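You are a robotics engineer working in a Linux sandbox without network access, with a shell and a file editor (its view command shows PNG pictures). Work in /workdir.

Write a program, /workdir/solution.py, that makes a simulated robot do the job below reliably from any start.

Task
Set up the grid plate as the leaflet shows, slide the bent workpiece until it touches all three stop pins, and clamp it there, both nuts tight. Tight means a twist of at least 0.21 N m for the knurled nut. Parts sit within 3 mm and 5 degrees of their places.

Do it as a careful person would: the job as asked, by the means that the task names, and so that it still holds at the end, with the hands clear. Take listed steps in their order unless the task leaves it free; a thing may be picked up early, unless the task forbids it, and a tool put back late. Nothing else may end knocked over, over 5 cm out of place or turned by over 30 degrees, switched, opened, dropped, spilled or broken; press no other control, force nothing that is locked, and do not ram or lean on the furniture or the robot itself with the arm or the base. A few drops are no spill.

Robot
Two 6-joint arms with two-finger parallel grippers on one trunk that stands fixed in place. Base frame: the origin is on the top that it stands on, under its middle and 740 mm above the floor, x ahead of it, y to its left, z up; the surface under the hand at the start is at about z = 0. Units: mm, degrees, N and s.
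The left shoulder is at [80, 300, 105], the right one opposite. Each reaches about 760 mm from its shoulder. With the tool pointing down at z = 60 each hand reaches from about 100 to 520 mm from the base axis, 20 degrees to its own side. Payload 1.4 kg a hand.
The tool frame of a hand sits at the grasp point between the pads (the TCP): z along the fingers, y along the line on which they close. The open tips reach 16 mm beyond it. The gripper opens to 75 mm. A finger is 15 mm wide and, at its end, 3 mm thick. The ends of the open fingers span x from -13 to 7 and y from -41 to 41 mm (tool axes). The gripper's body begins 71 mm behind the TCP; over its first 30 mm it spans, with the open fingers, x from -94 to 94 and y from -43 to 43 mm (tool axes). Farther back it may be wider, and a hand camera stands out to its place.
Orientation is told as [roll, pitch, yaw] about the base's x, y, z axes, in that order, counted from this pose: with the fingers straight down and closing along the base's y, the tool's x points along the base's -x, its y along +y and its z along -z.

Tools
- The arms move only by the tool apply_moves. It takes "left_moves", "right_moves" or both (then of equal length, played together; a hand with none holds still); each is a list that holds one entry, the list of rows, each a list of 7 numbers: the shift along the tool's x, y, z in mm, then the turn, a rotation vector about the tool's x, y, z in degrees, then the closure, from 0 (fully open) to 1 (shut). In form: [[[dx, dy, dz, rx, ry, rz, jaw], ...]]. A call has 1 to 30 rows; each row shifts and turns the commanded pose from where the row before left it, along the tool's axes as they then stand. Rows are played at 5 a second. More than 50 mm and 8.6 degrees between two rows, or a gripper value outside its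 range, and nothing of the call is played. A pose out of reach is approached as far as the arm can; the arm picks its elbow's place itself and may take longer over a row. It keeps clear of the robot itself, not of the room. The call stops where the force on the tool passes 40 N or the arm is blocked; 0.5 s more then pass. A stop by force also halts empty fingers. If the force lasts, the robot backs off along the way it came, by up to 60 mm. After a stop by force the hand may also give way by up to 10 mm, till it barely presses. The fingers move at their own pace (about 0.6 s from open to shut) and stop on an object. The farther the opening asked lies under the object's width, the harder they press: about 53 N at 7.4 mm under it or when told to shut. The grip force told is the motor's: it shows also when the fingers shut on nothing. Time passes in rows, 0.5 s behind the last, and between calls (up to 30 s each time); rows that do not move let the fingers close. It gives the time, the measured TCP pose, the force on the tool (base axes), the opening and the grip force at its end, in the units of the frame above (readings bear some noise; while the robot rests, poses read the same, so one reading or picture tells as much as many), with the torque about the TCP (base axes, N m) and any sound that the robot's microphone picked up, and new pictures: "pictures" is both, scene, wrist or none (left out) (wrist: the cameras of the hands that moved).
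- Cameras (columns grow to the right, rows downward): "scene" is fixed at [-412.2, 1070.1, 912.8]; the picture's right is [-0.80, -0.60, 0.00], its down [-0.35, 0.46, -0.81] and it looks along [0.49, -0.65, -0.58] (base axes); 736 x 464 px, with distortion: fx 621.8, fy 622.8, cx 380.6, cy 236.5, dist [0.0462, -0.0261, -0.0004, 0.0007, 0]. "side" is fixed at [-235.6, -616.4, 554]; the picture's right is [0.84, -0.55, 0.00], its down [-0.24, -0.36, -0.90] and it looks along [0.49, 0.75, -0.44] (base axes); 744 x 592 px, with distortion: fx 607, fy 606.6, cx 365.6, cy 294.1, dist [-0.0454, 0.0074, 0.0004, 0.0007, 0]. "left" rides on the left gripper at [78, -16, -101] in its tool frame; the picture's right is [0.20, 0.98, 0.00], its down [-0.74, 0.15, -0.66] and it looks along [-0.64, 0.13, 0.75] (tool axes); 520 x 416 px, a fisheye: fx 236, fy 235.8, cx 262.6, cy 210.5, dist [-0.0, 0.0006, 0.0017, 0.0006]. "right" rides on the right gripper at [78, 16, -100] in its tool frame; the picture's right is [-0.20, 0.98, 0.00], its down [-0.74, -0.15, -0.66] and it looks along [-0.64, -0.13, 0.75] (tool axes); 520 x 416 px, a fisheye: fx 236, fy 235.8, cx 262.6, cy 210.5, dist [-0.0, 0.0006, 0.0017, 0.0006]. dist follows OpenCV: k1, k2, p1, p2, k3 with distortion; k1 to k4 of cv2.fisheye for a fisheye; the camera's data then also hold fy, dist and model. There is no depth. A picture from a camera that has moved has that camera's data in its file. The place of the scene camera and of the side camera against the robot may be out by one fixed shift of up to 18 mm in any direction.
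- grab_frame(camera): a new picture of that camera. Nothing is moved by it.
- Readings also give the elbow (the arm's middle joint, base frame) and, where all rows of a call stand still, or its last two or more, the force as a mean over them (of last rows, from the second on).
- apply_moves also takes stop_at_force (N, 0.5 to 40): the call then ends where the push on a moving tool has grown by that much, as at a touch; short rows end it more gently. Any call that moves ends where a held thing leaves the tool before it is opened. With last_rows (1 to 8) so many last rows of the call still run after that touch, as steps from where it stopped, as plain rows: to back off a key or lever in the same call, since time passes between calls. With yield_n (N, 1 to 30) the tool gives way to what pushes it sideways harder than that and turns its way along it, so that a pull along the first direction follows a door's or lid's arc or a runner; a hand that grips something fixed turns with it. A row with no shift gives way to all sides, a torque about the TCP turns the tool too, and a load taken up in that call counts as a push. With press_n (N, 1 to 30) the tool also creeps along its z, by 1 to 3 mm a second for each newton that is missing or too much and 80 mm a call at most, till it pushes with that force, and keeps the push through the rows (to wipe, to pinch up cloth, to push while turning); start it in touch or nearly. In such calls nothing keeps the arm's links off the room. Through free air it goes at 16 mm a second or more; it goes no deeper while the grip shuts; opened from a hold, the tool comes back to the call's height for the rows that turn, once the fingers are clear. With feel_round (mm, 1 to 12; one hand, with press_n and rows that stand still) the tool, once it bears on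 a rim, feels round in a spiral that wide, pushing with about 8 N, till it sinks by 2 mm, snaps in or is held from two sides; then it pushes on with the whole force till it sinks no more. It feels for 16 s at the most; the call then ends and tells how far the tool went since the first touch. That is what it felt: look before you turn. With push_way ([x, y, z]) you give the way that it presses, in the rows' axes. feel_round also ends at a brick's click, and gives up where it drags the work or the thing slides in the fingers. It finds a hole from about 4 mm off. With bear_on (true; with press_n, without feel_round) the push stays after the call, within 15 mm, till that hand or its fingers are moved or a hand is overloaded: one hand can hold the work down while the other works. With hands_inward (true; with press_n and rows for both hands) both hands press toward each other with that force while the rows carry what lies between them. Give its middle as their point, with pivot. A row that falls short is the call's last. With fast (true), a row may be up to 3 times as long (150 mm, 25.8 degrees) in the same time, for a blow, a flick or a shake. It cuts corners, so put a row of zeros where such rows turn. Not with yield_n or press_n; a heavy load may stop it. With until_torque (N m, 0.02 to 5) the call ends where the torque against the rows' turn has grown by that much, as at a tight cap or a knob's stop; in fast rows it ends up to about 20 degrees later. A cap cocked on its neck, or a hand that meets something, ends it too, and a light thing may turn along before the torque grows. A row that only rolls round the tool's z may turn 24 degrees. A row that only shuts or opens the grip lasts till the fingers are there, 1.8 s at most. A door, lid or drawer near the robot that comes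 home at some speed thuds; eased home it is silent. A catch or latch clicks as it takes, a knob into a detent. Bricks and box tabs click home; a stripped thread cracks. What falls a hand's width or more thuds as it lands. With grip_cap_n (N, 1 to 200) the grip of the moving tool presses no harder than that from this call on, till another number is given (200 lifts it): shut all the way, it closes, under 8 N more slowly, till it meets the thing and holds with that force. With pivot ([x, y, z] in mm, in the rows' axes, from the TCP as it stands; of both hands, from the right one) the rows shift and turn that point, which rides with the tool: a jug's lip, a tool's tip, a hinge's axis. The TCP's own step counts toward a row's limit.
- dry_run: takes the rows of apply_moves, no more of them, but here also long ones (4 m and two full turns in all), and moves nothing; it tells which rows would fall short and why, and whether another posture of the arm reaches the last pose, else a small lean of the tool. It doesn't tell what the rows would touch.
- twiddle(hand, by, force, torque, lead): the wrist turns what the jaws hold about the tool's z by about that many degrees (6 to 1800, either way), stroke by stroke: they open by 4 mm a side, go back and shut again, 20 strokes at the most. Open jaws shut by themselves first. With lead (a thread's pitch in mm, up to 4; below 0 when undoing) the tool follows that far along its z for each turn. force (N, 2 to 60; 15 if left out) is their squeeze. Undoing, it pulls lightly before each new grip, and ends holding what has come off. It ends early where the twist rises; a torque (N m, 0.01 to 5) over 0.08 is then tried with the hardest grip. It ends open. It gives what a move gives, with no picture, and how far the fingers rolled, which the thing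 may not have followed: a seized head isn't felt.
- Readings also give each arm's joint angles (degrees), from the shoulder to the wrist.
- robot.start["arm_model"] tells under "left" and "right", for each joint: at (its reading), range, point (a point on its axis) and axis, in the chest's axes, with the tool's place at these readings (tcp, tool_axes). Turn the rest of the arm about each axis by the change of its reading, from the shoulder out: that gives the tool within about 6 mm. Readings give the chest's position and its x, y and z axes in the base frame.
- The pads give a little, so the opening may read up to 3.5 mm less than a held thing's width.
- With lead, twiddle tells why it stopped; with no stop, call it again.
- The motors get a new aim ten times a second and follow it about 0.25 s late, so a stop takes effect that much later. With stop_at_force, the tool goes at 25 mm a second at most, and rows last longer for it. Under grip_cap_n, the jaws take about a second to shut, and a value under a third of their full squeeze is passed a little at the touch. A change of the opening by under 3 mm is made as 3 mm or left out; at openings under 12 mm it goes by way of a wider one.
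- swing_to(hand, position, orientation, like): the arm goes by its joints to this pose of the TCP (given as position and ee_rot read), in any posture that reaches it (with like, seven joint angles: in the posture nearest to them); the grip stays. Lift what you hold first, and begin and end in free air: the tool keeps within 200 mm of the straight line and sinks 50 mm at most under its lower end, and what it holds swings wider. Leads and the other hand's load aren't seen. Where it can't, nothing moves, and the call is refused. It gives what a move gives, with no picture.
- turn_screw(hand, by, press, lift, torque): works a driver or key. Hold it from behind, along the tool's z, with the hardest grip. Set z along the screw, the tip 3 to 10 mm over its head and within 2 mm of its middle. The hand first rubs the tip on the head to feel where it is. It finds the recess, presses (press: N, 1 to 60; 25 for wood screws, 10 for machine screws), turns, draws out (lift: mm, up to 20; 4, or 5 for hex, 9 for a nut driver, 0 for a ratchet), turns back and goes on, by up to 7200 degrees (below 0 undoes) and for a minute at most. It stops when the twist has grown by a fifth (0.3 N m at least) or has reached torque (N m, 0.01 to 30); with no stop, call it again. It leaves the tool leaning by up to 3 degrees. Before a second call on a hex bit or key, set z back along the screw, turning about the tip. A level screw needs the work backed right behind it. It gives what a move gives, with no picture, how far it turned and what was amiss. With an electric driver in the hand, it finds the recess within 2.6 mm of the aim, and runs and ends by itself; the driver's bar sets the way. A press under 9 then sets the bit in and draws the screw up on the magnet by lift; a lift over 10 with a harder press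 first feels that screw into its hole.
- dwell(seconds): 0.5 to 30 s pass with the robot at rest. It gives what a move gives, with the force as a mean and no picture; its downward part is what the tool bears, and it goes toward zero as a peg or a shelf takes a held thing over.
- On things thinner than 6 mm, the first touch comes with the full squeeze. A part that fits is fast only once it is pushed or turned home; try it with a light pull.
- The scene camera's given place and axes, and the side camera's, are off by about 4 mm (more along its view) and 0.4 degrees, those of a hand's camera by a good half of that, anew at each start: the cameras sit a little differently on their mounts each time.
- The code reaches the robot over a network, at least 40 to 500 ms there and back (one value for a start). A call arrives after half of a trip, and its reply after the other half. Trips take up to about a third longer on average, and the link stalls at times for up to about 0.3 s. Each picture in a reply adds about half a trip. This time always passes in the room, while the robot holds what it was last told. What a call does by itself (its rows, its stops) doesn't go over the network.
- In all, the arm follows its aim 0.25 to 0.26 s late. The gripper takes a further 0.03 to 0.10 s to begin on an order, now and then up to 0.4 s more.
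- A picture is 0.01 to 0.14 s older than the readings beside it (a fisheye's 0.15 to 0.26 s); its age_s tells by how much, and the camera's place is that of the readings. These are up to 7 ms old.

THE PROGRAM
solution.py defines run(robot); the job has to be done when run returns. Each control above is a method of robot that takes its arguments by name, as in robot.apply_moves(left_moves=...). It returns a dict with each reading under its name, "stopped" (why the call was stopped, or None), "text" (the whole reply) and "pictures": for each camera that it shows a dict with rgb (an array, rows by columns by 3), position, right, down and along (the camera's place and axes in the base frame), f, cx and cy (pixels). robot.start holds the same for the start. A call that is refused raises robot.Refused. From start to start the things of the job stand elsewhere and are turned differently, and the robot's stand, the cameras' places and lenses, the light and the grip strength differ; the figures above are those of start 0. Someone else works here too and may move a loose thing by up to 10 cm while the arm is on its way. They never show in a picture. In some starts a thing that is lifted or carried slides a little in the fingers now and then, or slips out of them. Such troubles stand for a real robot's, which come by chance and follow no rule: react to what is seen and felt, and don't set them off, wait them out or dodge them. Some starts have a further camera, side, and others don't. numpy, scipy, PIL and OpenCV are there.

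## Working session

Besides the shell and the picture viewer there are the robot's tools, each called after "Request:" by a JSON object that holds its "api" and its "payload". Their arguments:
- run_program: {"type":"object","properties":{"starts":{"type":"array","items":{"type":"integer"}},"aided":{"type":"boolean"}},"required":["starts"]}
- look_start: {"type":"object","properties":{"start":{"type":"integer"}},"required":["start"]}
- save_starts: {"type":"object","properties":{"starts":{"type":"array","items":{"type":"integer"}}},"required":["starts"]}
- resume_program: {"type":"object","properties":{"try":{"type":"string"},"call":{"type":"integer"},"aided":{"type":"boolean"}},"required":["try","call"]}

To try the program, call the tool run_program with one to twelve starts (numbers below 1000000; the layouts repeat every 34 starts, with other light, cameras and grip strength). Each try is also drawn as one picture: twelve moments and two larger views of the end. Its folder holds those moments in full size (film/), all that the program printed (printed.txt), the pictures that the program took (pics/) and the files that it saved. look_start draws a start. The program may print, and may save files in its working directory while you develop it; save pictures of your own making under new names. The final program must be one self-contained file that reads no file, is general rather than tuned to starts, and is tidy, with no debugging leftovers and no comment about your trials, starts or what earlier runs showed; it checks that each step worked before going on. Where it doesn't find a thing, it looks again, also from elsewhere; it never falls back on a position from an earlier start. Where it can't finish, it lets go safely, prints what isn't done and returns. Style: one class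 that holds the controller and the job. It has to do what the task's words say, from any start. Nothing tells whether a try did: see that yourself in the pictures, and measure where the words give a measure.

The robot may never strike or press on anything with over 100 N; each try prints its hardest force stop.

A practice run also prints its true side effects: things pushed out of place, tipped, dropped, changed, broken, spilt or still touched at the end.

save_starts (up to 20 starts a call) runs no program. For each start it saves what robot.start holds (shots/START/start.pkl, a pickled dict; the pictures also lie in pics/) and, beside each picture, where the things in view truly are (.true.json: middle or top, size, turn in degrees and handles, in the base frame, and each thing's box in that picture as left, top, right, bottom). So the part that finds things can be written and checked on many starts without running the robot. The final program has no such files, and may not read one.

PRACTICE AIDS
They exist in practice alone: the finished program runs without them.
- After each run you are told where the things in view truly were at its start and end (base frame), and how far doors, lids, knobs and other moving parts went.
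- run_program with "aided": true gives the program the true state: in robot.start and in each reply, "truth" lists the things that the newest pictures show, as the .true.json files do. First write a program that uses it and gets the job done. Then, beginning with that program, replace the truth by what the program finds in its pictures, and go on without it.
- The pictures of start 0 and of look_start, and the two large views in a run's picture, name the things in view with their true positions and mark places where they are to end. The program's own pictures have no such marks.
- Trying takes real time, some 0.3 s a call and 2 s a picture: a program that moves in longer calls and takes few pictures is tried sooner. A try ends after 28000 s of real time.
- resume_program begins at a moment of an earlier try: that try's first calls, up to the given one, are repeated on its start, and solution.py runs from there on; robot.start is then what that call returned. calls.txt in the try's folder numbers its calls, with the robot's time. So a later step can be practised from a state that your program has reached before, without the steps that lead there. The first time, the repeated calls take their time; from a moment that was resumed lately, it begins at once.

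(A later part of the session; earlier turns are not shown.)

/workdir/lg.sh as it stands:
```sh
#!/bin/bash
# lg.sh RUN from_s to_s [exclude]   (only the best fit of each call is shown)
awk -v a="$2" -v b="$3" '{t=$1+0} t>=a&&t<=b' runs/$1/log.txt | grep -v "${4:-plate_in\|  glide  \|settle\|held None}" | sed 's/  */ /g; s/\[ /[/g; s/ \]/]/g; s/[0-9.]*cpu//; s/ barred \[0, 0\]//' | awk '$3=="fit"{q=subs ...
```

```bash
cd /workdir && cat src/h_job.py; W=230 ./lg.sh 034_start109 805 828
```

```text
    # ---- The job

    def get_bearings(self):
        """Calibrates both arms on the plate, maps the bench and finds the parts."""
        raised = [(arm, mirrored(arm.side, SURVEY[0])) for arm in self.arms]
        rows = max(len(self.sweep(arm, [q])) for arm, q in raised)
        self.play([(arm, self.sweep(arm, [q], rows)) for arm, q in raised])
        views = self.survey()
        for arm in self.arms:
            self.learn_camera(arm, [view for view in views if view.arm is arm])
        unused = [self.develop(view) for view in views]
        for _ in range(2):
            unused = [view for view in unused if not self.sight_plate(view)]
        if self.plate is None:
            raise Unfinished("the grid plate was not found")
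        self.map_bench([view for view in self.rebased(views) if view.arm.sightings])
        self.map_clutter(BIN_HEIGHT)
        for arm in self.arms[::-1]:
            for _ in range(4 if arm.sightings else 7):
                been = np.array([sighting.q for sighting in arm.sightings] + [view.q for view in views if view.arm is arm][len(SURVEY):] + [arm.q])

                def rate(sight, q):
                    novelty = np.linalg.norm((q[:, None] - been) * [1, 1.5, 1.5, 1, 1, 0.4], axis=2).min(1)
                    return 4 * np.maximum(0, sight[:, 2] + 0.8) + np.abs(q[:, 4]) / 40 - novelty / 30

                view = self.look_at(arm, self.plate[:3, 3], (230, 300, 380), rate)
                if view is not None:
                    views.append(view)
                    self.sight_plate(view)
        self.take_stock(self.rebased(views))

    def rebased(self, views):
        for view in views:
            view.camera = self.camera(view.arm, view.q, view.slack)
        return views

    def offset(self, part, at, view):
        """How far a picture shows a part from a pose: shift and turn. None if it does not show it there."""
        part.at = at
        turning = 1 if part.kind.closing is None else 5
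        if not self.refit(view, part, pose(position=middle(part)), [2, 2, 2, 1.5, 1.5, turning]):
            return None
        return as_change(np.linalg.inv(at) @ part.at)

    def sits(self, part, at):
        """Whether a part that was just let go is seen at its place, by the hand as it stands or else from elsewhere."""
        views = [self.develop(self.look(self.busy))]
        while views[-1] is not None:
            off = self.offset(part, self.plate_in(views[-1]) @ at, views[-1])
            if off is not None and (np.abs(off) < ([9, 9, 4, 4, 4, 8] if part.kind is WORKPIECE else [3, 3, 3, 4, 4, 3])).all():
                part.at = self.plate @ at @ nudge(off * [1, 1, 0, 0, 0, 1] * (part.kind.closing is not None))
                return True
            if len(views) == 3:
                break
            views.append(self.look_from(35, place(self.plate @ at, part.kind.middle), (160, 220), views))
        return False

    def install(self, entry):
        """Brings a part to its place in the fixture."""
        kind = entry.kind
        at = shifted(entry.at, OFF_THE_PINS * (kind is WORKPIECE))
        rests = shifted(at, THREAD_LENGTH * Z * (kind is NUT))
        for _ in range(14):
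            part = next((part for part in self.candidates(kind) if self.inspect(part) and part.kind is kind), None)
            if part is None:
                raise Unfinished(f"no loose {kind.name} was found")
            if self.carry(part, self.stop(kind, self.plate @ at, name=entry.hole)) and self.sits(part, rests):
                part.home = entry
                return part
        raise Unfinished(f"the {kind.name} could not be put at {entry.hole}")

    def gaps(self, piece, view):
        """The workpiece's gaps to the three pins. None unless the picture shows both it and the plate's holes."""
        at, plate = np.linalg.inv(self.plate) @ piece.at, self.plate_in(view)
        off = None if plate is self.plate else self.offset(piece, plate @ at, view)
        piece.at = self.plate @ at @ nudge(np.zeros(6) if off is None else off)
        pins = [GRID[entry.hole] + 16 * Z for entry in FIXTURE if entry.kind is PIN]
        return None if off is None else gap(part_solids(piece)[0], place(self.plate, np.array(pins))) - PIN.width / 2

    def touches(self, piece):
        """Whether the workpiece is seen at all three pins. A narrow gap has to show in two pictures to count."""
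        views, widest = [], []
        for slant in (0, 20, 20, 30):
            view = self.look_from(slant, place(self.plate, np.array([-15.0, -5, 17])), (205, 260), views)
            gaps = view and self.gaps(piece, view)
            views += filter(None, [view])
            widest += [] if gaps is None else [gaps.max()]
            if len(widest) == 2 or widest and not TOUCH < widest[0] < 2:
                break
        return min(widest, default=np.inf) < TOUCH

    def slide(self, piece):
        """Slides the workpiece by its flange against the side pins and along them to the end pin, rocks it home,
        and gives it a last push with one finger."""
        goal = self.stop(WORKPIECE, self.plate @ piece.home.at, name=piece.home.hole)
        for _ in range(5):
            step = self.plan(piece, goal, relay=False)
            if self.attempt(self.grasp, piece, step):
                arm, axes, view = step.arm, self.plate[:3, :3], self.develop(self.look(step.arm))
                plate = self.plate_in(view)
                self.refit_held(view, piece)
                home = self.tool_for(piece, plate @ piece.home.at, step.tool)
                home[2, 3] = self.tool(arm)[2, 3]
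                away = (self.tool(arm) - home)[:3, 3] @ axes[:, 0]

                def push(x, y, yaw=0.0):
                    self.glide(arm, pose(turn(Z, yaw) @ home[:3, :3], home[:3, 3] + axes @ [x, y, 0]), 1.5, False)

                for aim in ((away, 6), (away, 2), (-5, 2), (-4, 8, 1.5), (-4, 8, -1.5), (-4, 8)):
                    push(*aim)
                self.unhand(arm)
                self.set_jaw(arm, 12, 3)
                push(-3, 12)
                self.glide(arm, home, 2)
                self.glide(arm, hover(self.tool(arm)), 8)
            if self.touches(piece):
                return
        raise Unfinished("the workpiece does not touch all three pins")

    def free_turn(self, arm, nut, ask):
        """The widest run of headings, falling, through which an upright hand can turn a nut.
        It keeps well off the robot's body, or comes as near as the robot allows when asked."""
        yaws = np.arange(180, -180, -7.5)
        q = self.solve(arm, self.on_nut(nut.at, yaws, 0))
        free = self.reachable(arm, q, 5) & self.reachable(arm, self.solve(arm, self.on_nut(nut.at, yaws, HOVER)), 3)
        _, beside, body = self.clearance(arm, np.where(free[:, None], q, WORK_POSE), NUT.hand, self.obstacles(nut))
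        run = longest_run(free & (beside > 2) & (body > (BODY_HIT if ask else BODY_CLEAR)))
        if ask and len(run) > 1:
            run = run[longest_run(np.r_[np.concatenate([self.permitted(arm, q[half]) for half in np.array_split(run, 2)]), False])]
        return yaws[run[:1]] - 7.5 * np.arange(min(len(run), 30))

    def on_nut(self, at, yaws, height):
        return at @ pose(turn(Z, yaws) @ DOWN, np.multiply.outer(20 + height + 0 * yaws, Z))

    def reach_nut(self, nut, end):
        """Brings open fingers round a nut at one end of their stroke. Gives the arm, the nut's lowest pose,
        the stroke's headings and the nut's height."""
        for ask in (False, True):
            choices = [(arm, self.free_turn(arm, nut, ask)) for arm in self.arms]
            arm, yaws = max(choices, key=lambda choice: len(choice[1]) + 0.5 * (choice[0] is self.busy))
            if len(yaws) > 14:
                break
        self.set_jaw(arm, NUT.width + JAW_ROOM - 4, 0)
        if len(yaws) < 5 or not self.travel(arm, self.solve(arm, self.on_nut(nut.at, yaws[end], HOVER))):
            raise Unfinished(f"no hand can turn the nut at {nut.home.hole}")
        at = self.plate_in(self.develop(self.look(arm))) @ nut.home.at
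        height = max(nut.at[2, 3] - (self.plate @ nut.home.at)[2, 3], 0)
        self.glide(arm, self.on_nut(at, yaws[end], height), 7)
        return arm, at, yaws, height

    def loosen(self, nut):
        arm, at, yaws, height = self.reach_nut(nut, -1)
        self.set_jaw(arm, 0, 3)
        self.play([(arm, self.solve(arm, self.on_nut(at, yaws[::-1], height)))], False)
        self.let_go(arm, NUT.width)

    def tighten(self, nut):
        """Runs a nut down its stud, stroke by stroke, and twists it tight. Tells whether it took the twist."""
        arm, at, yaws, height = self.reach_nut(nut, 0)
        tight, fall = False, THREAD_PITCH * (yaws[0] - yaws) / 360
        for _ in range(int(1.6 * THREAD_LENGTH / fall[-1])):
            self.set_jaw(arm, 0, 3)
            if not self.holds(arm, NUT):
                break
            ring = self.solve(arm, self.on_nut(at, yaws[1:], height - 0.8 - fall[1:]))
            tight = self.play([(arm, ring)], False, until_torque=0.25) and self.twist_tight(arm, at, height, yaws[-1])
            if tight:
                break
            height = max(height - fall[-1], 0)
            self.set_jaw(arm, NUT.width + JAW_ROOM - 4, 2)
            back = yaws[:np.abs((self.yaw_on(arm, at) - yaws + 180) % 360 - 180).argmin() + 1][::-1]
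            self.play([(arm, self.solve(arm, self.on_nut(at, np.r_[back[1::2], yaws[0]], height)))], fast=True)
        self.let_go(arm, NUT.width)
        nut.at = shifted(self.plate @ nut.home.at, (0 if tight else height) * Z)
        return bool(tight)

    def yaw_on(self, arm, at):
        return heading((np.linalg.inv(at) @ self.tool(arm))[:3, :3] @ -X)

    def twist_tight(self, arm, at, height, last):
        """Twists on in small steps till the wrist trails far enough, then eases off. False if the nut still runs."""
        yaw, lags = self.yaw_on(arm, at), [0]
        for turned in np.arange(2, min((yaw - last) % 360 + 4, 40), 1.5):
            self.play([(arm, self.solve(arm, self.on_nut(at, np.array([yaw - turned]), height - 0.8)))], False)
            lags.append(arm.q[5] - arm.aim[5])
            if lags[-1] > TIGHT_LAG:
                break
        self.play([(arm, [self.joints(arm)])], False)
        return lags[-1] > TIGHT_LAG or len(lags) > 12 and min(lags[-8:]) > LEAST_LAG

    def clamp(self, nut):
        """Tightens a nut and sees that it is down on its strap."""
        for _ in range(3):
            if self.tighten(nut) and self.sits(nut, nut.home.at):
                return
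        raise Unfinished(f"the nut at {nut.home.hole} is not tight")

    def work(self):
        self.get_bearings()
        for part in list(filter(self.on_plate, self.parts)):
            self.inspect(part)
        for entry in FIXTURE:
            part = self.install(entry)
            if entry.kind is WORKPIECE:
                piece = part
                self.slide(piece)
        nuts = [part for part in self.parts if part.home and part.kind is NUT]
        for _ in range(3):
            if not self.touches(piece):
                self.slide(piece)
            for nut in nuts + nuts[:1]:
                self.clamp(nut)
            if self.touches(piece):
                return
            for nut in nuts:
                self.loosen(nut)
        raise Unfinished("the workpiece leaves its pins as it is clamped")

    def run(self):
        try:
            self.work()
            print("The workpiece is clamped against its three pins and both nuts are tight.")
        except (Unfinished, self.robot.Refused) as trouble:
            left = [f"{entry.kind.name} at {entry.hole}" for entry in FIXTURE if entry not in [part.home for part in self.parts]]
            print(f"Not done: {trouble}. Not in place: {', '.join(left) or 'nothing'}. The workpiece is not clamped.")
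        for arm in self.arms:
            if arm.held:
                self.set_aside(arm)
        for arm in sorted(self.arms, key=lambda arm: arm is not self.busy):
            self.park(arm)
808s #406 SEAT nut 1 lean 1 (-0.5,-0.1>-7.6)
808s #406 put C1 grip [-0.1 -0.5 29.8]
811s #409 fit v86 nut q=0.84 [0.9 0.5 0.6 0.2 -0.2 -0. 0.1] at [179.8 -31.2 67.5]
811s #409 offset 86 [-0.5 0.9 0.5 0.2 0.2 -0.]
811s #409 sits nut
811s #409 === installed nut C1
817s #411 identify [87] nut 0.79 [56.3 -455.8 11.] t0 y-0 | nut 0.64 [56.6 -456.2 14.8] t91 y72 
817s #412 plan nut right cost 7.7 stop None [56.3 -455.8 0.] axis [0. 0. 1.] toolz [-0. -0. -1.] q [-74. -18. 54. -36. -1. 59.] skew 0 barred [0, 17] 
817s #413 apply_moves | right hand out of reach, approached as far as the arm can: row 8 (row 8: the arm would meet the robot's body; short by 4.0 mm and 6.0 degrees) right joints allow a turn about the tool's z of: [210.0, -50.0]
821s #413 GO FAILED right [-74.1 -21.1 45.5 -24.1 -1. 59.] [-69.4 -10.7 40.6 -19.4 -0.8 69.1]
821s #413 grasp False w 45.9 False
821s #414 apply_moves | right hand out of reach, approached as far as the arm can: row 18 (row 18: joint 4 at its end (1 is at the shoulder); short by 14.0 mm and 6.0 degrees) right joints allow a turn about the tool's z of: [220.
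825s #414 GO FAILED right [11.6 7. 32.1 -8.2 -1.5 93.1] [3.8 -1.6 35.7 -4.9 2.6 100.9]
825s #415 apply_moves | right hand out of reach, approached as far as the arm can: row 1 (row 1: joint 4 at its end (1 is at the shoulder); short by 8.0 mm and 2.0 degrees) right joints allow a turn about the tool's z of: [220.0, 
826s #415 GO FAILED right [-48. 13.5 27.4 -8.1 0.3 -68.9] [1.9 -3.7 35.9 -4.8 3.5 103.4]
826s #416 apply_moves | right hand out of reach, approached as far as the arm can: row 2 (row 2: joint 4, 6 at its end (1 is at the shoulder); short by 3.0 mm and 4.0 degrees) right joints allow a turn about the tool's z of: [250.
827s #416 GO FAILED right [-2.5 -8.7 37.6 -9.9 6.5 110.1] [-0. -6.2 38.1 -4.8 1.2 116.3]
827s #417 apply_moves | right hand out of reach, approached as far as the arm can: row 1 (row 1: joint 4, 6 at its end (1 is at the shoulder); short by 6.0 mm and 4.0 degrees) right joints allow a turn about the tool's z of: [250.
828s #417 GO FAILED right [-6.6 -6.8 35.9 -11.6 9.7 99.6] [-0. -6.1 38.4 -4.7 0.8 116.6]
828s #418 apply_moves | right hand out of reach, approached as far as the arm can: row 1 (row 1: joint 4, 6 at its end (1 is at the shoulder); short by 5.0 mm and 3.0 degrees) right joints allow a turn about the tool's z of: [250.
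```

```bash
cd /workdir; grep -n "#41[2-6]" runs/034_start109/log.txt | cut -c1-420; sed -n 410,418p runs/034_start109/calls.txt | cut -c1-300
```

```text
467:817s #412 plan nut  right cost 7.7 stop None [  56.3 -455.8    0. ] axis [0. 0. 1.] toolz [-0. -0. -1.] q [-74. -18.  54. -36.  -1.  59.] skew 0 barred [0, 17] 0.2cpu
468:817s #413 apply_moves | right hand out of reach, approached as far as the arm can: row 8 (row 8: the arm would meet the robot's body; short by 4.0 mm and 6.0 degrees) right joints allow a turn about the tool's z of: [210.0, -50.0]
469:821s #413 GO FAILED right [-74.1 -21.1  45.5 -24.1  -1.   59. ] [-69.4 -10.7  40.6 -19.4  -0.8  69.1]
470:821s #413 grasp False w 45.9 False
471:821s #414 apply_moves | right hand out of reach, approached as far as the arm can: row 18 (row 18: joint 4 at its end (1 is at the shoulder); short by 14.0 mm and 6.0 degrees) right joints allow a turn about the tool's z of: [220.0, 0.0]
472:825s #414 GO FAILED right [11.6  7.  32.1 -8.2 -1.5 93.1] [  3.8  -1.6  35.7  -4.9   2.6 100.9]
473:825s #415 apply_moves | right hand out of reach, approached as far as the arm can: row 1 (row 1: joint 4 at its end (1 is at the shoulder); short by 8.0 mm and 2.0 degrees) right joints allow a turn about the tool's z of: [220.0, 0.0]
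474:826s #415 GO FAILED right [-48.   13.5  27.4  -8.1   0.3 -68.9] [  1.9  -3.7  35.9  -4.8   3.5 103.4]
475:826s #416 apply_moves | right hand out of reach, approached as far as the arm can: row 2 (row 2: joint 4, 6 at its end (1 is at the shoulder); short by 3.0 mm and 4.0 degrees) right joints allow a turn about the tool's z of: [250.0, 0.0]
476:827s #416 GO FAILED right [ -2.5  -8.7  37.6  -9.9   6.5 110.1] [ -0.   -6.2  38.1  -4.8   1.2 116.3]
410 816.9 s apply_moves
411 817.1 s grab_frame
412 818.2 s dry_run
413 820.6 s apply_moves
414 825.0 s apply_moves
415 826.2 s apply_moves
416 827.4 s apply_moves
417 828.3 s apply_moves
418 829.4 s apply_moves
```

```bash
cd /workdir && cat src/a_geo.py; cat dev_log.py | head -90
```

```text
"""Sets up fixture W-22 on the grid plate and clamps the bent workpiece in it.

Units are mm and degrees. Poses are 4x4 matrices. The world frame is the base frame as the
hand cameras see it once they are calibrated on the plate's holes; the bench top is z = 0.
"""
import re

import cv2
import numpy as np
from scipy.ndimage import map_coordinates, maximum_filter
from scipy.optimize import least_squares
from scipy.spatial.transform import Rotation

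X, Y, Z = np.eye(3)
DOWN = np.diag([-1.0, 1.0, -1.0])

# The arms. Joint angles are counted alike on both sides, from the pose with the tool down.
SIDE = {"left": 1, "right": -1}
UPPER_ARM, FOREARM, WRIST_DROP = 264.0, np.array([245.0, 0, 60]), 74.0
WRIST_TO_TCP = np.array([44.0, 0, 166.3])
JOINT_LOW = np.array([-148.0, -88, -88, -178, -88, -118])
JOINT_HIGH = np.array([148.0, 118, 85, -2, 88, 118])
FRICTION = np.array([0.27, 0.43, 0.6, 0.45, 0.45, 0.48])
JOINT_SCATTER = 0.13
JOINT_PLAY = 0.2
# An arm's unknowns: joint offsets (0:6), the tool's shift at the work pose (6:9), the turn of its camera (9:12),
# the hand's length (12), the lean of its base (13:15), its joints' sag per N m (15:19), its first joint's play (19).
ERROR_MEAN = np.array([0.0] * 12 + [0, 0, -0.6, 0.03, 0.15, 0.45, 1.0, JOINT_PLAY])
ERROR_SPREAD = np.array([1, 1, 1.2, 3, 2, 2.5] + [6.0] * 3 + [0.3] * 3 + [2, 0.4, 0.6, 0.03, 0.08, 0.2, 0.3, 0.06])
WORK_POSE = np.array([0, 15, 8, -23, 0, 0.0])
SURVEY = np.array([[5, -10, 20, -25, -35, 105], [-12, -25, 32, -8, -35, 80], [42, -10, 20, -25, -35, 100],
                   [85, -25, 30, -10, -35, 100], [50, 5, 0, -5, 25, -95], [-22, -8, 10, -12, 30, -100]], float)
PARK = np.array([60.0, 0, 10, -18, 0, 0])
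TRAVEL_GAP, HOVER, LIFT, JAW_ROOM, EMPTY = 18.0, 45.0, 16.0, 16.0, 0.6
# The robot guards its own body, which is modelled only roughly here: between these gaps the robot is asked.
BODY_CLEAR, BODY_HIT = 40.0, -25.0

# The grid plate. Its frame lies on its top face at hole D3, x from column A to G, y from row 1 to 5.
PITCH, PLATE_HALF, PLATE_TOP = 40.0, np.array([148.0, 108]), 22.0
GRID = {column + str(row): np.array([PITCH * (i - 3), PITCH * (row - 3), 0])
        for i, column in enumerate("ABCDEFG") for row in range(1, 6)}
STUDS, STUD_HEIGHT, PEG_LENGTH = ("C1", "E1"), 40.5, 14.0
HOLES = np.array([at for name, at in GRID.items() if name not in STUDS])
HOLE_DEPTH_SEEN = 0.8
CORNER_MARK = np.array([[-133.5, y, 0] for y in (68, 78, 88, 94)] + [[x, 94, 0] for x in (-124, -114, -104)])

# Colours as log(red / green) and log(blue / green), with the gripper's grey at zero.
MAT_HUE = np.array([-0.33, -0.17])


class Record:
    """Named values. Two records are equal only if they are the same one."""

    def __init__(self, **values):
        vars(self).update(values)


class Unfinished(Exception):
    """A step of the job cannot be done."""


def turn(axis, angle):
    """Rotation matrices about one axis, one for each angle."""
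    a = np.radians(np.asarray(angle, float))[..., None, None]
    k = np.cross(np.eye(3), axis)
    return np.eye(3) + np.sin(a) * k + (1 - np.cos(a)) * (k @ k)


def pose(rotation=np.eye(3), position=(0, 0, 0)):
    rotation, position = np.asarray(rotation), np.asarray(position, float)
    out = np.zeros(np.broadcast_shapes(rotation.shape[:-2], position.shape[:-1]) + (4, 4))
    out[..., :3, :3], out[..., :3, 3], out[..., 3, 3] = rotation, position, 1
    return out


def nudge(change):
    """The pose of a shift and a rotation vector."""
    return pose(Rotation.from_rotvec(change[3:6], degrees=True).as_matrix(), change[:3])


def as_change(t):
    return np.concatenate([t[..., :3, 3], Rotation.from_matrix(t[..., :3, :3]).as_rotvec(degrees=True)], -1)


def steps_between(poses):
    return as_change(np.linalg.inv(poses[:-1]) @ poses[1:])


def row_lengths(steps, shift, angle):
    return np.maximum(np.linalg.norm(steps[:, :3], axis=1) / shift, np.linalg.norm(steps[:, 3:], axis=1) / angle)


def resample(rows, clock, times):
    return np.array([np.interp(times, clock, column) for column in rows.T]).T


def shifted(t, shift):
    return pose(t[..., :3, :3], t[..., :3, 3] + shift)


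def place(t, points):
    """Points given in a pose's own axes, told in the outer frame."""
    return points @ np.swapaxes(t[..., :3, :3], -1, -2) + (t[..., None, :3, 3] if t.ndim > 2 else t[:3, 3])


def unit(v):
    return v / (np.linalg.norm(v, axis=-1, keepdims=True) + 1e-12)


def chain(side, q):
    """The tool's pose, and each joint's place and axis, for joint angles q."""
    q = np.asarray(q, float)
    swing = turn(Z, q[..., 0])
    upper, fore, hand = (swing @ turn(Y, q[..., 1:n].sum(-1)) for n in (2, 3, 4))
    tool = hand @ turn(X, q[..., 4]) @ turn(Z, q[..., 5]) @ DOWN
    base = np.array([60.0, 300 * side, 105]) + 0 * q[..., :3]
    shoulder = base + 20 * swing[..., 0]
    elbow = shoulder + UPPER_ARM * upper[..., 2]
    knuckle = elbow + fore @ FOREARM
    wrist = knuckle - WRIST_DROP * hand[..., 2]
    joints = np.stack([base, shoulder, elbow, knuckle, wrist, wrist], -2)
    axes = np.stack([swing[..., 2], swing[..., 1], swing[..., 1], swing[..., 1], hand[..., 0], -tool[..., 2]], -2)
    return pose(tool, wrist + tool @ WRIST_TO_TCP), joints, axes


def joints_for(side, t):
    """Joint angles, elbow up, for tool poses; NaN where the arm is too short."""
    wrist = t[..., :3, 3] - t[..., :3, :3] @ WRIST_TO_TCP - [60, 300 * side, 105]
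    swing = np.degrees(np.arctan2(wrist[..., 1], wrist[..., 0]))
    m = turn(Z, -swing) @ t[..., :3, :3] @ DOWN
    pitch = np.arctan2(m[..., 0, 2], m[..., 2, 2])
    out = np.hypot(wrist[..., 0], wrist[..., 1]) - 20 + WRIST_DROP * np.sin(pitch)
    up = wrist[..., 2] + WRIST_DROP * np.cos(pitch)
    span, fore = np.hypot(out, up), np.linalg.norm(FOREARM)
    with np.errstate(invalid="ignore"):
        bend = np.arccos((span ** 2 - UPPER_ARM ** 2 - fore ** 2) / (2 * UPPER_ARM * fore))
    lean = np.arctan2(out, up) - np.arctan2(fore * np.sin(bend), UPPER_ARM + fore * np.cos(bend))
    elbow = bend - np.arctan2(FOREARM[0], FOREARM[2])
    rest = [lean, elbow, pitch - lean - elbow, -np.arcsin(np.clip(m[..., 1, 2], -1, 1)),
            np.arctan2(m[..., 1, 0], m[..., 1, 1])]
    return np.stack([swing, *np.degrees(rest)], -1)


def read_pose(reply, name):
    angles = Rotation.from_euler("xyz", reply[name + "_ee_rot"], degrees=True)
    return pose(angles.as_matrix() @ DOWN, reply[name + "_position"])


def camera_pose(picture):
    axes = np.array([picture["right"], picture["down"], picture["along"]]).T
    return pose(Rotation.from_matrix(axes).as_matrix(), picture["position"])


def joint_errors(errors, q, slack):
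    """How far the links truly stand from the motors' readings."""
    tool, joints, axes = chain(1, q)
    masses = [(1.4, joints[..., 1:3, :].mean(-2)), (1.0, joints[..., 2:4, :].mean(-2)), (0.5, joints[..., 4, :]),
              (0.9, tool[..., :3, 3] + tool[..., :3, :3] @ [-35, 0, -90])]
    out = errors[:6] - errors[19] * np.multiply.outer(slack, np.eye(6)[0])
    for joint in range(1, 5):
        moment = sum(9.81e-3 * mass * (at - joints[..., joint, :]) for mass, at in masses[joint - 1:])
        out = out + np.multiply.outer(errors[14 + joint] * (np.cross(Z, moment) * axes[..., joint, :]).sum(-1), np.eye(6)[joint])
    return out


def base_error(side, errors):
    """The move of a whole arm that goes with its joint offsets."""
    work = chain(side, np.array([WORK_POSE, WORK_POSE + errors[:6]]))[0][:, :3, 3]
    return pose(position=work[0]) @ nudge([*errors[6:9], *errors[13:15], 0]) @ pose(position=-work[1])


def heading(v):
    return np.degrees(np.arctan2(v[..., 1], v[..., 0]))


def longest_run(marks):
    """The indices of the longest stretch of true values in a ring."""
    runs = [np.cumprod(np.roll(marks, -first)).sum() for first in range(len(marks))]
    return (np.argmax(runs) + np.arange(max(runs))) % len(marks)


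def mirrored(side, q):
    return q * [side, 1, 1, 1, side, side]


def effort(change):
    """About how many seconds a change of joint angles takes."""
    return np.abs(change * [1.3, 1.3, 1.3, 1, 1, 1]).max(-1) / 30


# ---- dev logging
import pickle,time
np.set_printoptions(suppress=True,linewidth=200,precision=1)
LOG=open('log.txt','w'); F=None; VIEWS=[]
def log(*a): print(f"{getattr(F,'reply',{}).get('t',0):.0f}s #{CALLS[0]}",*a,file=LOG,flush=True)
CALLS=[0]; CAP=[2300]
class Spy:
    def __init__(s,r): s.r=r; s.start=r.start; s.Refused=r.Refused
    def __getattr__(s,n):
        def call(**k):
            if getattr(F,'reply',{}).get('t',0)>CAP[0]: raise TimeoutError('time cap')
            CALLS[0]+=1; out=getattr(s.r,n)(**k)
            if out.get('stopped') or n not in('apply_moves','grab_frame','dry_run') or 'sound' in out['text'] or n!='dry_run' and 'short' in out['text']: log(n,'|',' '.join(l for l in out['text'].splitlines() if not l.startswith(('left_','right_','chest','t:')))[:600])
            return out
        return call
def wrap(name,after):
    old=getattr(Fixturer,name)
    def new(self,*a,**k):
        t=time.process_time(); r=old(self,*a,**k); after(self,r,time.process_time()-t,*a,**k); return r
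    setattr(Fixturer,name,new)
def _look(f,v,dt,arm):
    v.n=len(VIEWS); v.t=getattr(f,'reply',{}).get('t',0)
    VIEWS.append(dict(hand=arm.name,rgb=cv2.imencode('.png',v.rgb)[1],q=v.q,slack=v.slack,width=v.width,lens=v.lens,others=[q for _,q in v.others],fits=[],errors=arm.errors,plate=f.plate,t=v.t))
wrap('look',_look)
_fo=fit_outline
def fit_outline(views,kind,at,frame,spread,reaches):
    r=_fo(views,kind,at,frame,spread,reaches); v=views[0]
    if hasattr(v,'n'):
        VIEWS[v.n]['fits'].append((kind.name,at,r.at,r.quality,v.camera)); reaches[0]==7 or log(f'  fit v{v.n} {kind.name} q={r.quality:.2f}',r.change,'at',place(r.at,kind.middle))
    return r
wrap('plan',lambda f,r,dt,part,goal,holder=None,relay=True: log('plan',part.kind.name,'held' if holder else '',r and f"{r.arm.name} cost {r.cost:.1f} stop {r.stop.name} {r.stop.at[:3,3]} axis {r.stop.at[:3,2]} toolz {r.tool[:3,2]} q {f.solve(r.arm,r.tool).round()} skew {np.degrees(np.arcsin(min(1,abs(r.tool[:3,1]@r.stop.at[:3,2 if part.kind.closing is None else 1 if part.kind is STRAP else 0])))):.0f}",'barred',[len(a.barred) for a in f.arms],f'{dt:.1f}cpu'))
wrap('grasp',lambda f,r,dt,part,step: log('grasp',r,'w',step.arm.width,part.grip is not None and part.grip[:3,3]))
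wrap('plate_in',lambda f,r,dt,v: log('  plate_in',r is not f.plate and as_change(np.linalg.inv(f.plate)@r)))
def _glide(f,r,dt,arm,goal,*a,**k):
    if PECK and a[:1]==(3,) and len(PECK[-1])%2: PECK[-1].append(f.tool(arm))
    if arm.held or r: log('  glide',r or '',f.tool(arm)[:3,3]-goal[:3,3],'F',arm.force,'w',arm.width)
wrap('glide',_glide)
wrap('settle',lambda f,r,dt,arm,goal,*a,**k: (PECK and PECK[-1].append(f.tool(arm)),log('  settle',r,f.tool(arm)[:3,3]-goal[:3,3])))
wrap('go',lambda f,r,dt,arm,goal: r or log('GO FAILED',arm.name,goal,f.joints(arm)))
def desc(g): return f"{g.kind.name} {g.score:.2f} {middle(g)} t{np.degrees(np.arccos(np.clip(g.at[2,2],-1,1))):.0f} y{heading(g.at[:3,0]):.0f}"
wrap('identify',lambda f,r,dt,views,part: log(' identify',[v.n for v in views],' | '.join(map(desc,r)),f'{dt:.1f}cpu'))
wrap('recognise',lambda f,r,dt,views,*a: log(' recognise',[v.n for v in views],' | '.join(map(desc,r)),f'{dt:.1f}cpu'))
wrap('inspect',lambda f,r,dt,part: r or log('INSPECT FAILED',desc(part)))
wrap('put',lambda f,r,dt,part,step: log('put' if r else 'PUT FAILED',step.stop.name,'grip',part.grip[:3,3]))
wrap('plan_pinch',lambda f,r,dt,part: log('PINCH',part.kind.name,r and f"{r.arm.name} cost {r.cost:.1f} w {r.width} toolz {r.tool[:3,2]} y {r.tool[:3,1]} q {f.solve(r.arm,r.tool).round()}",f'{dt:.1f}cpu'))
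wrap('set_aside',lambda f,r,dt,arm: log('ASIDE',f.tool(arm)[:3,3]))
PECK=[]
_seat=Fixturer.seat
def seat(f,arm,part,tool,depth):
    PECK.append([]); r=_seat(f,arm,part,tool,depth); P=np.array(PECK.pop()); ax=turn(Z,heading(tool[:3,3]-(tool@arm.mount)[:3,3]))
    tip=lambda t:(place(t,part.grip[:3,3])-place(tool,part.grip[:3,3]))@ax
    log('SEAT' if r else 'SEAT FAILED',part.kind.name,len(P)//2,f'lean {np.degrees(np.arccos(-tool[2,2])):.0f}',' '.join(f'({tip(a)[0]:.1f},{tip(a)[1]:.1f}>{tip(b)[2]-depth:.1f})' for a,b in zip(P[0::2],P[1::2]))); return r
Fixturer.seat=seat
wrap('drag',lambda f,r,dt,p: log('DRAG',f.tool(f.busy)[:3,2:].T,p.at[:3,3]))
wrap('dropped',lambda f,r,dt,arm: r and log('DROPPED',f.tool(arm)[:3,3]))
wrap('offset',lambda f,r,dt,part,at,v: log('  offset',v.n,r))
wrap('sits',lambda f,r,dt,part,at: log('sits' if r else 'SITS FAILED',part.kind.name))
wrap('gaps',lambda f,r,dt,part,v: log('gaps',v.n,r is not None and r.round(2).tolist()))
wrap('free_turn',lambda f,r,dt,arm,nut,ask: log('free_turn',arm.name,r[:1],len(r)))
wrap('twist_tight',lambda f,r,dt,arm,at,h,last: log('twist_tight',r,f'h {h:.1f}','T',f.reply[arm.name+'_wrist_torque']))
wrap('tighten',lambda f,r,dt,nut: log('tighten' if r else 'TIGHTEN FAILED'))
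wrap('install',lambda f,r,dt,e: log('=== installed',e.kind.name,e.hole))
wrap('get_bearings',lambda f,r,dt: log('plate',f.plate[:3,3],heading(f.plate[:3,0]),[len(a.sightings) for a in f.arms],len(f.leaflet),len(f.rack),f'{dt:.0f}cpu'))
def dump(f):
    pickle.dump(f.robot.start,open('start.pkl','wb')); pickle.dump(VIEWS,open('views.pkl','wb'))
    pickle.dump([vars(s) for s in f.furniture],open('furn.pkl','wb'))
    pickle.dump(dict(plate=f.plate,arms=[(a.errors,a.mount,getattr(a,'gains',None)) for a in f.arms]),open('cal.pkl','wb'))
```

```bash
cd /workdir && grep -h "apply_moves |.*out of reach" runs/*/log.txt | grep -v "row 1 (row 1: joint" | sed 's/^[0-9]*s #[0-9]* apply_moves | //' | sed 's/right joints allow.*//; s/left joints allow.*//' | cut -c1-260 | shuf -n 40 --random-source=solution.py; grep -c "apply_moves |.*out of reach" runs/0[23]*/log.txt | grep -v ":0"
```

```text
left hand out of reach, approached as far as the arm can: row 1, 2 (row 1: the arm would meet the robot's body; short by 0.0 mm and 0.0 degrees) 
left hand out of reach, approached as far as the arm can: row 1, 2 (row 1: the arm would meet the robot's body; short by 0.0 mm and 0.0 degrees) 
right hand out of reach, approached as far as the arm can: row 1 (row 1: the arm would meet the other arm; short by 5.0 mm and 1.0 degrees) 
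left hand out of reach, approached as far as the arm can: row 3 (row 3: the arm would meet the robot's body; short by 3.0 mm and 0.0 degrees) 
right hand out of reach, approached as far as the arm can: row 18 (row 18: the arm would meet the robot's body; short by 7.0 mm and 1.0 degrees) 
left hand out of reach, approached as far as the arm can: row 1 (row 1: the arm would meet the robot's body; short by 9.0 mm and 2.0 degrees) 
left hand out of reach, approached as far as the arm can: row 4 (row 4: the arm would meet the robot's body; short by 9.0 mm and 0.0 degrees) 
left hand out of reach, approached as far as the arm can: row 4 (row 4: the arm would meet the robot's body; short by 3.0 mm and 1.0 degrees) 
right hand out of reach, approached as far as the arm can: row 1 (row 1: the arm would meet the robot's body; short by 6.0 mm and 2.0 degrees) 
right hand out of reach, approached as far as the arm can: row 21 (row 21: the arm would meet the robot's body; short by 5.0 mm and 2.0 degrees) 
right hand out of reach, approached as far as the arm can: row 3 (row 3: the arm would meet the robot's body; short by 14.0 mm and 4.0 degrees) 
right hand out of reach, approached as far as the arm can: row 2 (row 2: the arm would meet the robot's body; short by 4.0 mm and 2.0 degrees) 
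right hand out of reach, approached as far as the arm can: row 3 (row 3: the arm would meet the other arm; short by 4.0 mm and 0.0 degrees) 
right hand out of reach, approached as far as the arm can: row 1 (row 1: the arm would meet the robot's body; short by 47.0 mm and 8.0 degrees) 
right hand out of reach, approached as far as the arm can: row 1 (row 1: the arm would meet the robot's body; short by 3.0 mm and 1.0 degrees) 
left hand out of reach, approached as far as the arm can: row 2 (row 2: the arm would meet the robot's body; short by 3.0 mm and 1.0 degrees) 
right hand out of reach, approached as far as the arm can: row 1 (row 1: the arm would meet the robot's body; short by 3.0 mm and 1.0 degrees) 
left hand out of reach, approached as far as the arm can: row 3 (row 3: the arm would meet the robot's body; short by 6.0 mm and 0.0 degrees) 
left hand out of reach, approached as far as the arm can: row 1 (row 1: the arm would meet the robot's body; short by 10.0 mm and 1.0 degrees) 
left hand out of reach, approached as far as the arm can: row 4 (row 4: the arm would meet the robot's body; short by 4.0 mm and 1.0 degrees) 
left hand out of reach, approached as far as the arm can: row 2 (row 2: joint 4 at its end (1 is at the shoulder); short by 5.0 mm and 0.0 degrees) 
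right hand out of reach, approached as far as the arm can: row 20 (row 20: the arm would meet the robot's body; short by 16.0 mm and 5.0 degrees) 
right hand out of reach, approached as far as the arm can: row 2 (row 2: joint 4, 6 at its end (1 is at the shoulder); short by 3.0 mm and 4.0 degrees) 
left hand out of reach, approached as far as the arm can: row 1 (row 1: the arm would meet the robot's body; short by 6.0 mm and 1.0 degrees) 
right hand out of reach, approached as far as the arm can: row 8 (row 8: the arm would meet the robot's body; short by 4.0 mm and 6.0 degrees) 
right hand out of reach, approached as far as the arm can: row 3 (row 3: the arm would meet the robot's body; short by 4.0 mm and 0.0 degrees) 
right hand out of reach, approached as far as the arm can: row 4 (row 4: the arm would meet the other arm; short by 4.0 mm and 1.0 degrees) 
left hand out of reach, approached as far as the arm can: row 1, 2 (row 1: the arm would meet the robot's body; short by 0.0 mm and 0.0 degrees) 
left hand out of reach, approached as far as the arm can: row 7 (row 7: joint 4 at its end (1 is at the shoulder); short by 8.0 mm and 0.0 degrees) 
right hand out of reach, approached as far as the arm can: row 18 (row 18: joint 4 at its end (1 is at the shoulder); short by 14.0 mm and 6.0 degrees) 
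left hand out of reach, approached as far as the arm can: row 1 (row 1: the arm would meet the robot's body; short by 3.0 mm and 1.0 degrees) 
right hand out of reach, approached as far as the arm can: row 11 (row 11: the arm would meet the other arm; short by 6.0 mm and 2.0 degrees) 
right hand out of reach, approached as far as the arm can: row 2 (row 2: the arm would meet the other arm; short by 4.0 mm and 1.0 degrees) 
runs/020_start6/log.txt:1
runs/022_start6/log.txt:2
runs/026_start54/log.txt:3
runs/030_start24/log.txt:3
runs/030_start30/log.txt:3
runs/033_start75/log.txt:1
runs/034_start109/log.txt:73
runs/034_start16/log.txt:2
```

```bash
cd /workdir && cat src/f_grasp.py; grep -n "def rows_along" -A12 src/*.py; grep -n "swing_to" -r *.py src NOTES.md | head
```

```text
    # ---- Choosing grasps

    def sunk(self, kind, at):
        """How far a part at a pose has to rise to come out of a hole or off a stud."""
        local = np.linalg.inv(self.plate) @ at
        name = min(GRID, key=lambda name: np.linalg.norm((GRID[name] - local[:3, 3])[:2]))
        if np.linalg.norm((GRID[name] - local[:3, 3])[:2]) > 5 or local[2, 2] < 0.9:
            return 0.0
        return max(0.0, (STUD_HEIGHT if name in STUDS and kind.bores else 0) - local[2, 3])

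    def stop(self, kind, at, cost=0.0, name=None, skews=(0,)):
        """A place where a part can be taken or left. It may be taken askew by some angles, as the fingers square it."""
        rise = LIFT + self.sunk(kind, at) if kind is not WORKPIECE else 32 + 28 * (at[2, 3] > PLATE_TOP)
        about = place(at, kind.anchor)
        poses = pose(position=about) @ pose(turn(Z, skews)) @ pose(position=-about) @ at
        return Record(at=at, cost=cost, name=name, rise=rise, poses=(poses[:, None] @ kind.spins).reshape(-1, 4, 4),
                      skew_costs=np.repeat((np.array(skews) / 14) ** 2, len(kind.spins)))

    def relays(self, part):
        """Places to leave a part so as to take it anew: spare holes, and free spots on the bench."""
        kind, stops = part.kind, []
        shapes = self.obstacles(part)
        if kind in (PAD, PIN):
            for name in ("A1", "A3", "A5", "D5", "G1", "G3", "G5"):
                at = self.plate @ pose(position=GRID[name] - PEG_LENGTH * Z)
                if min(gap(shape, place(at, 20 * Z[None]))[0] for shape in shapes) > 18:
                    stops.append(self.stop(kind, at, 2.5, name))
        spots = np.array([[x, y, 12.0] for x in range(60, 521, 20) for y in range(-700, 701, 20)])
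        room = np.min([gap(shape, spots) for shape in shapes + [self.plate_solid()]], 0)
        room = room - np.linalg.norm(kind.corners - kind.middle, axis=1).max()
        roomy = (room > 20) & (np.min([gap(foot, spots) for foot in FEET], 0) > 100)
        spots, room = spots[roomy], room[roomy]
        wishes = [middle(part), self.plate[:3, 3], (200, 0, 0), (380, 0, 0)]
        wishes += [(x, y * side, 0) for x, y in ((260, 130), (330, 300), (230, 480)) for side in (1, -1)]
        chosen = {np.argmin(np.linalg.norm(spots - wish, axis=1) - 3 * np.minimum(room, 60)) for wish in wishes if len(spots)}
        for k in sorted(chosen):
            for stance, cost in kind.stances:
                even = kind.closing is None and abs(stance[2, 2]) > 0.9
                for yaw in range(0, 360, 360 if even else 30):
                    at = pose(turn(Z, yaw)) @ stance
                    at = shifted(at, (spots[k] - place(at, kind.middle)) * [1, 1, 0])
                    stops.append(self.stop(kind, at, cost + 2 * ramp(room[k], 50, 20)))
        return stops

    def rate_reach(self, arm, stop, tools):
        """The cost of tool poses at a stop, as far as the arm's reach, the bench and earlier failures go."""
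        cost = np.full(tools.shape[:-2], np.inf, np.float32)
        likely = (tools[..., 2, 2] < -0.42) & (np.abs(tools[..., 2, 1]) < 0.45)
        likely[likely] = (tools[likely][:, 2] @ HAND_EXTREMES).min(1) > 0.5
        tools = tools[likely]
        q = self.solve(arm, tools)
        read = q - arm.errors[:6]
        spare = np.minimum(np.minimum(read - JOINT_LOW, JOINT_HIGH - read).min(1), q[:, 2] + 62)
        lean = np.degrees(np.arcsin(np.abs(tools[:, 2, :2])))
        rated = (2 * ramp(spare, 14, 3) + (lean[:, 0] / 40) ** 2 + lean[:, 1] / 8 + np.abs(q[:, 4]) / 90
                 + np.abs(q[:, 5]) / 200 + ramp(q[:, 2], 0, -60))
        for distance, alignment in likeness(tools, arm.failures, stop):
            rated += 4 * ramp(distance, 36, 18) * ramp(alignment, 2.4, 2.9)
        for distance, alignment in likeness(tools, arm.barred, stop):
            rated[(distance < 8) & (alignment > 2.95)] = np.inf
        cost[likely] = np.where(spare > 3, rated, np.inf)
        return cost

    def rate_room(self, arm, hand, stop, tools, shapes):
        """The further cost of tool poses for how near the hand comes to things there and on its ways in and out."""
        q = self.solve(arm, passages(stop, tools))
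        good = self.reachable(arm, q).all(0)
        cost = np.full(len(tools), np.inf)
        if good.any():
            below, beside, body = self.clearance(arm, q[:, good].reshape(-1, 6), hand, shapes).reshape(3, len(q), -1).min(1)
            tight = 1.5 * ramp(below, 3, 0.5) + 6 * ramp(beside, 14, 1.5) ** 2 + 6 * ramp(body, BODY_CLEAR, BODY_HIT) ** 2
            cost[good] = np.where((below > 0.5) & (beside > 1.5) & (body > BODY_HIT), tight, np.inf)
        return cost

    def barred(self, arm, hand, stop, tool):
        """Whether the robot's guard would keep an arm from a pose near its body. Such poses are remembered."""
        q = self.solve(arm, passages(stop, tool))
        if self.clearance(arm, q, hand, [])[2].min() > BODY_CLEAR or self.permitted(arm, q).all():
            return False
        arm.barred.append(tool)
        return True

    def plan(self, part, goal, holder=None, relay=True):
        """The next step on the cheapest chain of carries to a goal: the arm, the stop and the tool's pose there.
        That is a grasp, or, for a part in a hand, where to leave it. None if there is no such chain."""
        kind = part.kind
        grasps, grasp_costs = kind.grasps, kind.grasp_costs + 4
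        if holder:
            grasps, grasp_costs = np.concatenate([grasps, [np.linalg.inv(part.grip)]]), np.r_[grasp_costs, np.inf]
        loose = kind is STRAP and part.at[2, 3] < 15 or kind in (PIN, SLEEVE) and abs(part.at[2, 2]) < 0.7
        stops = [goal] + ([] if holder else [self.stop(kind, part.at, np.inf, skews=(0, 15, -15, 30, -30) if loose else (0,))])
        shapes, checked, costs, refusals = self.obstacles(part), {}, [], 0

        def rough_costs(arm, stop, grasps):
            return self.rate_reach(arm, stop, stop.poses[:, None] @ grasps) + stop.skew_costs[:, None]

        def best_spin(stop, arm, grasp):
            tools, cost = stop.poses @ grasp, rough_costs(arm, stop, grasp[None])[:, 0]
            left = np.isfinite(cost)
            cost[left] += self.rate_room(arm, kind.hand, stop, tools[left], shapes)
            return cost.min(), tools[cost.argmin()]

        for enough in (13 if holder is None else 6, 40) if relay else [40]:
            stops += self.relays(part) if costs else []
            costs += [[rough_costs(arm, stop, grasps).min(0) for arm in self.arms] for stop in stops[len(costs):]]
            table = np.array(costs)
            if kind is NUT and goal.name:
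                table[0][:, np.abs(grasps[:, 2, 2]) < 0.998] = np.inf
            while refusals < 50 and len(checked) < 5000:
                for key, (cost, _) in checked.items():
                    table[key] = cost
                total, steps = cheapest_chain(table, np.array([stop.cost for stop in stops]), grasp_costs,
                                              holder and self.arms.index(holder))
                if total > enough:
                    break
                doubtful = [key for key in steps if key not in checked]
                if not doubtful:
                    doubtful = [key for key in steps if self.barred(self.arms[key[1]], kind.hand, stops[key[0]], checked[key][1])]
                    refusals += len(doubtful)
                if not doubtful:
                    stop, arm, _ = steps[0]
                    return Record(arm=self.arms[arm], stop=stops[stop], tool=checked[steps[0]][1], width=None, cost=total)
                for stop, arm, grasp in doubtful:
                    checked[stop, arm, grasp] = best_spin(stops[stop], self.arms[arm], grasps[grasp])
        return None

    def plan_pinch(self, part):
        """A step that takes a part anyhow, by its middle or an end, with the width that it has that way. Or None."""
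        stop, shapes, steps = self.stop(part.kind, part.at), self.obstacles(part), []
        corners, spans = place(part.at, part.kind.corners), np.ptp(part.kind.corners, axis=0)
        for share in (0, -0.3, 0.3):
            spot, slopes = place(part.at, part.kind.middle + share * spans * (spans == spans.max())), np.abs(PINCHES[:, 2, 1])
            widths = 2 * np.abs((corners - spot) @ PINCHES[:, :, 1].T).max(0)
            tools = pose(PINCHES, spot) @ pose(position=(-1, 0, -13))
            lowest = (tools[:, 2] @ HAND_EXTREMES).min(1) - slopes * (widths / 2 + 12)
            tools = shifted(tools, np.outer(np.maximum(1.5 - lowest, 0), Z))
            bites = corners[:, 2].max() - tools[:, 2] @ [1, 0, 16, 1] - slopes * widths / 2
            for width in range(14, 60, 5):
                fitting, hand = (np.abs(widths - width - 2.5) <= 2.5) & (bites > 1.5), hand_balls(width + JAW_ROOM, width)
                for arm in self.arms:
                    costs = self.rate_reach(arm, stop, tools[fitting]) + 8 / bites[fitting] + width / 30 + 2 * abs(share)
                    left = np.isfinite(costs)
                    costs[left] += self.rate_room(arm, hand, stop, tools[fitting][left], shapes)
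                    steps += [Record(arm=arm, stop=stop, tool=tool, width=width, cost=cost, hand=hand)
                              for tool, cost in zip(tools[fitting], costs) if np.isfinite(cost)]
        steps.sort(key=lambda step: step.cost)
        return next((step for step in steps[:120] if not self.barred(step.arm, step.hand, stop, step.tool)), None)
src/b_see.py:2:def rows_along(arm, aims):
src/b_see.py-3-    """The robot's argument for a move of an arm along joint angles."""
src/b_see.py-4-    return {arm.name + "_moves": [[[*step, arm.jaw] for step in steps_between(chain(arm.side, aims)[0]).tolist()]]}
src/b_see.py-5-
src/b_see.py-6-
src/b_see.py-7-def raised_over(q):
src/b_see.py-8-    """Joint angles with the hand drawn in and high, in the direction of others."""
src/b_see.py-9-    return np.array([q[0], -28, 16, -8, q[4] / 2, q[5]])
src/b_see.py-10-
src/b_see.py-11-
src/b_see.py-12-def project(view, points, camera=None):
src/b_see.py-13-    """Pixels of points in a fisheye picture."""
src/b_see.py-14-    fx, fy, cx, cy, *k = view.lens
exp1.py:7:        L=robot.swing_to(hand=h,position=[330,300*s,150],orientation=[0,-15,0]); print(L['text'])
exp3.py:12:        f.take_reply(robot.swing_to(hand=a.name,position=[310,300*a.side,120],orientation=[0,-10,0])); a.aim=q0.copy()
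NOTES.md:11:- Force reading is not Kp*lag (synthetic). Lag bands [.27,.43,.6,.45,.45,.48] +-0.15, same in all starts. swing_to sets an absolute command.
```

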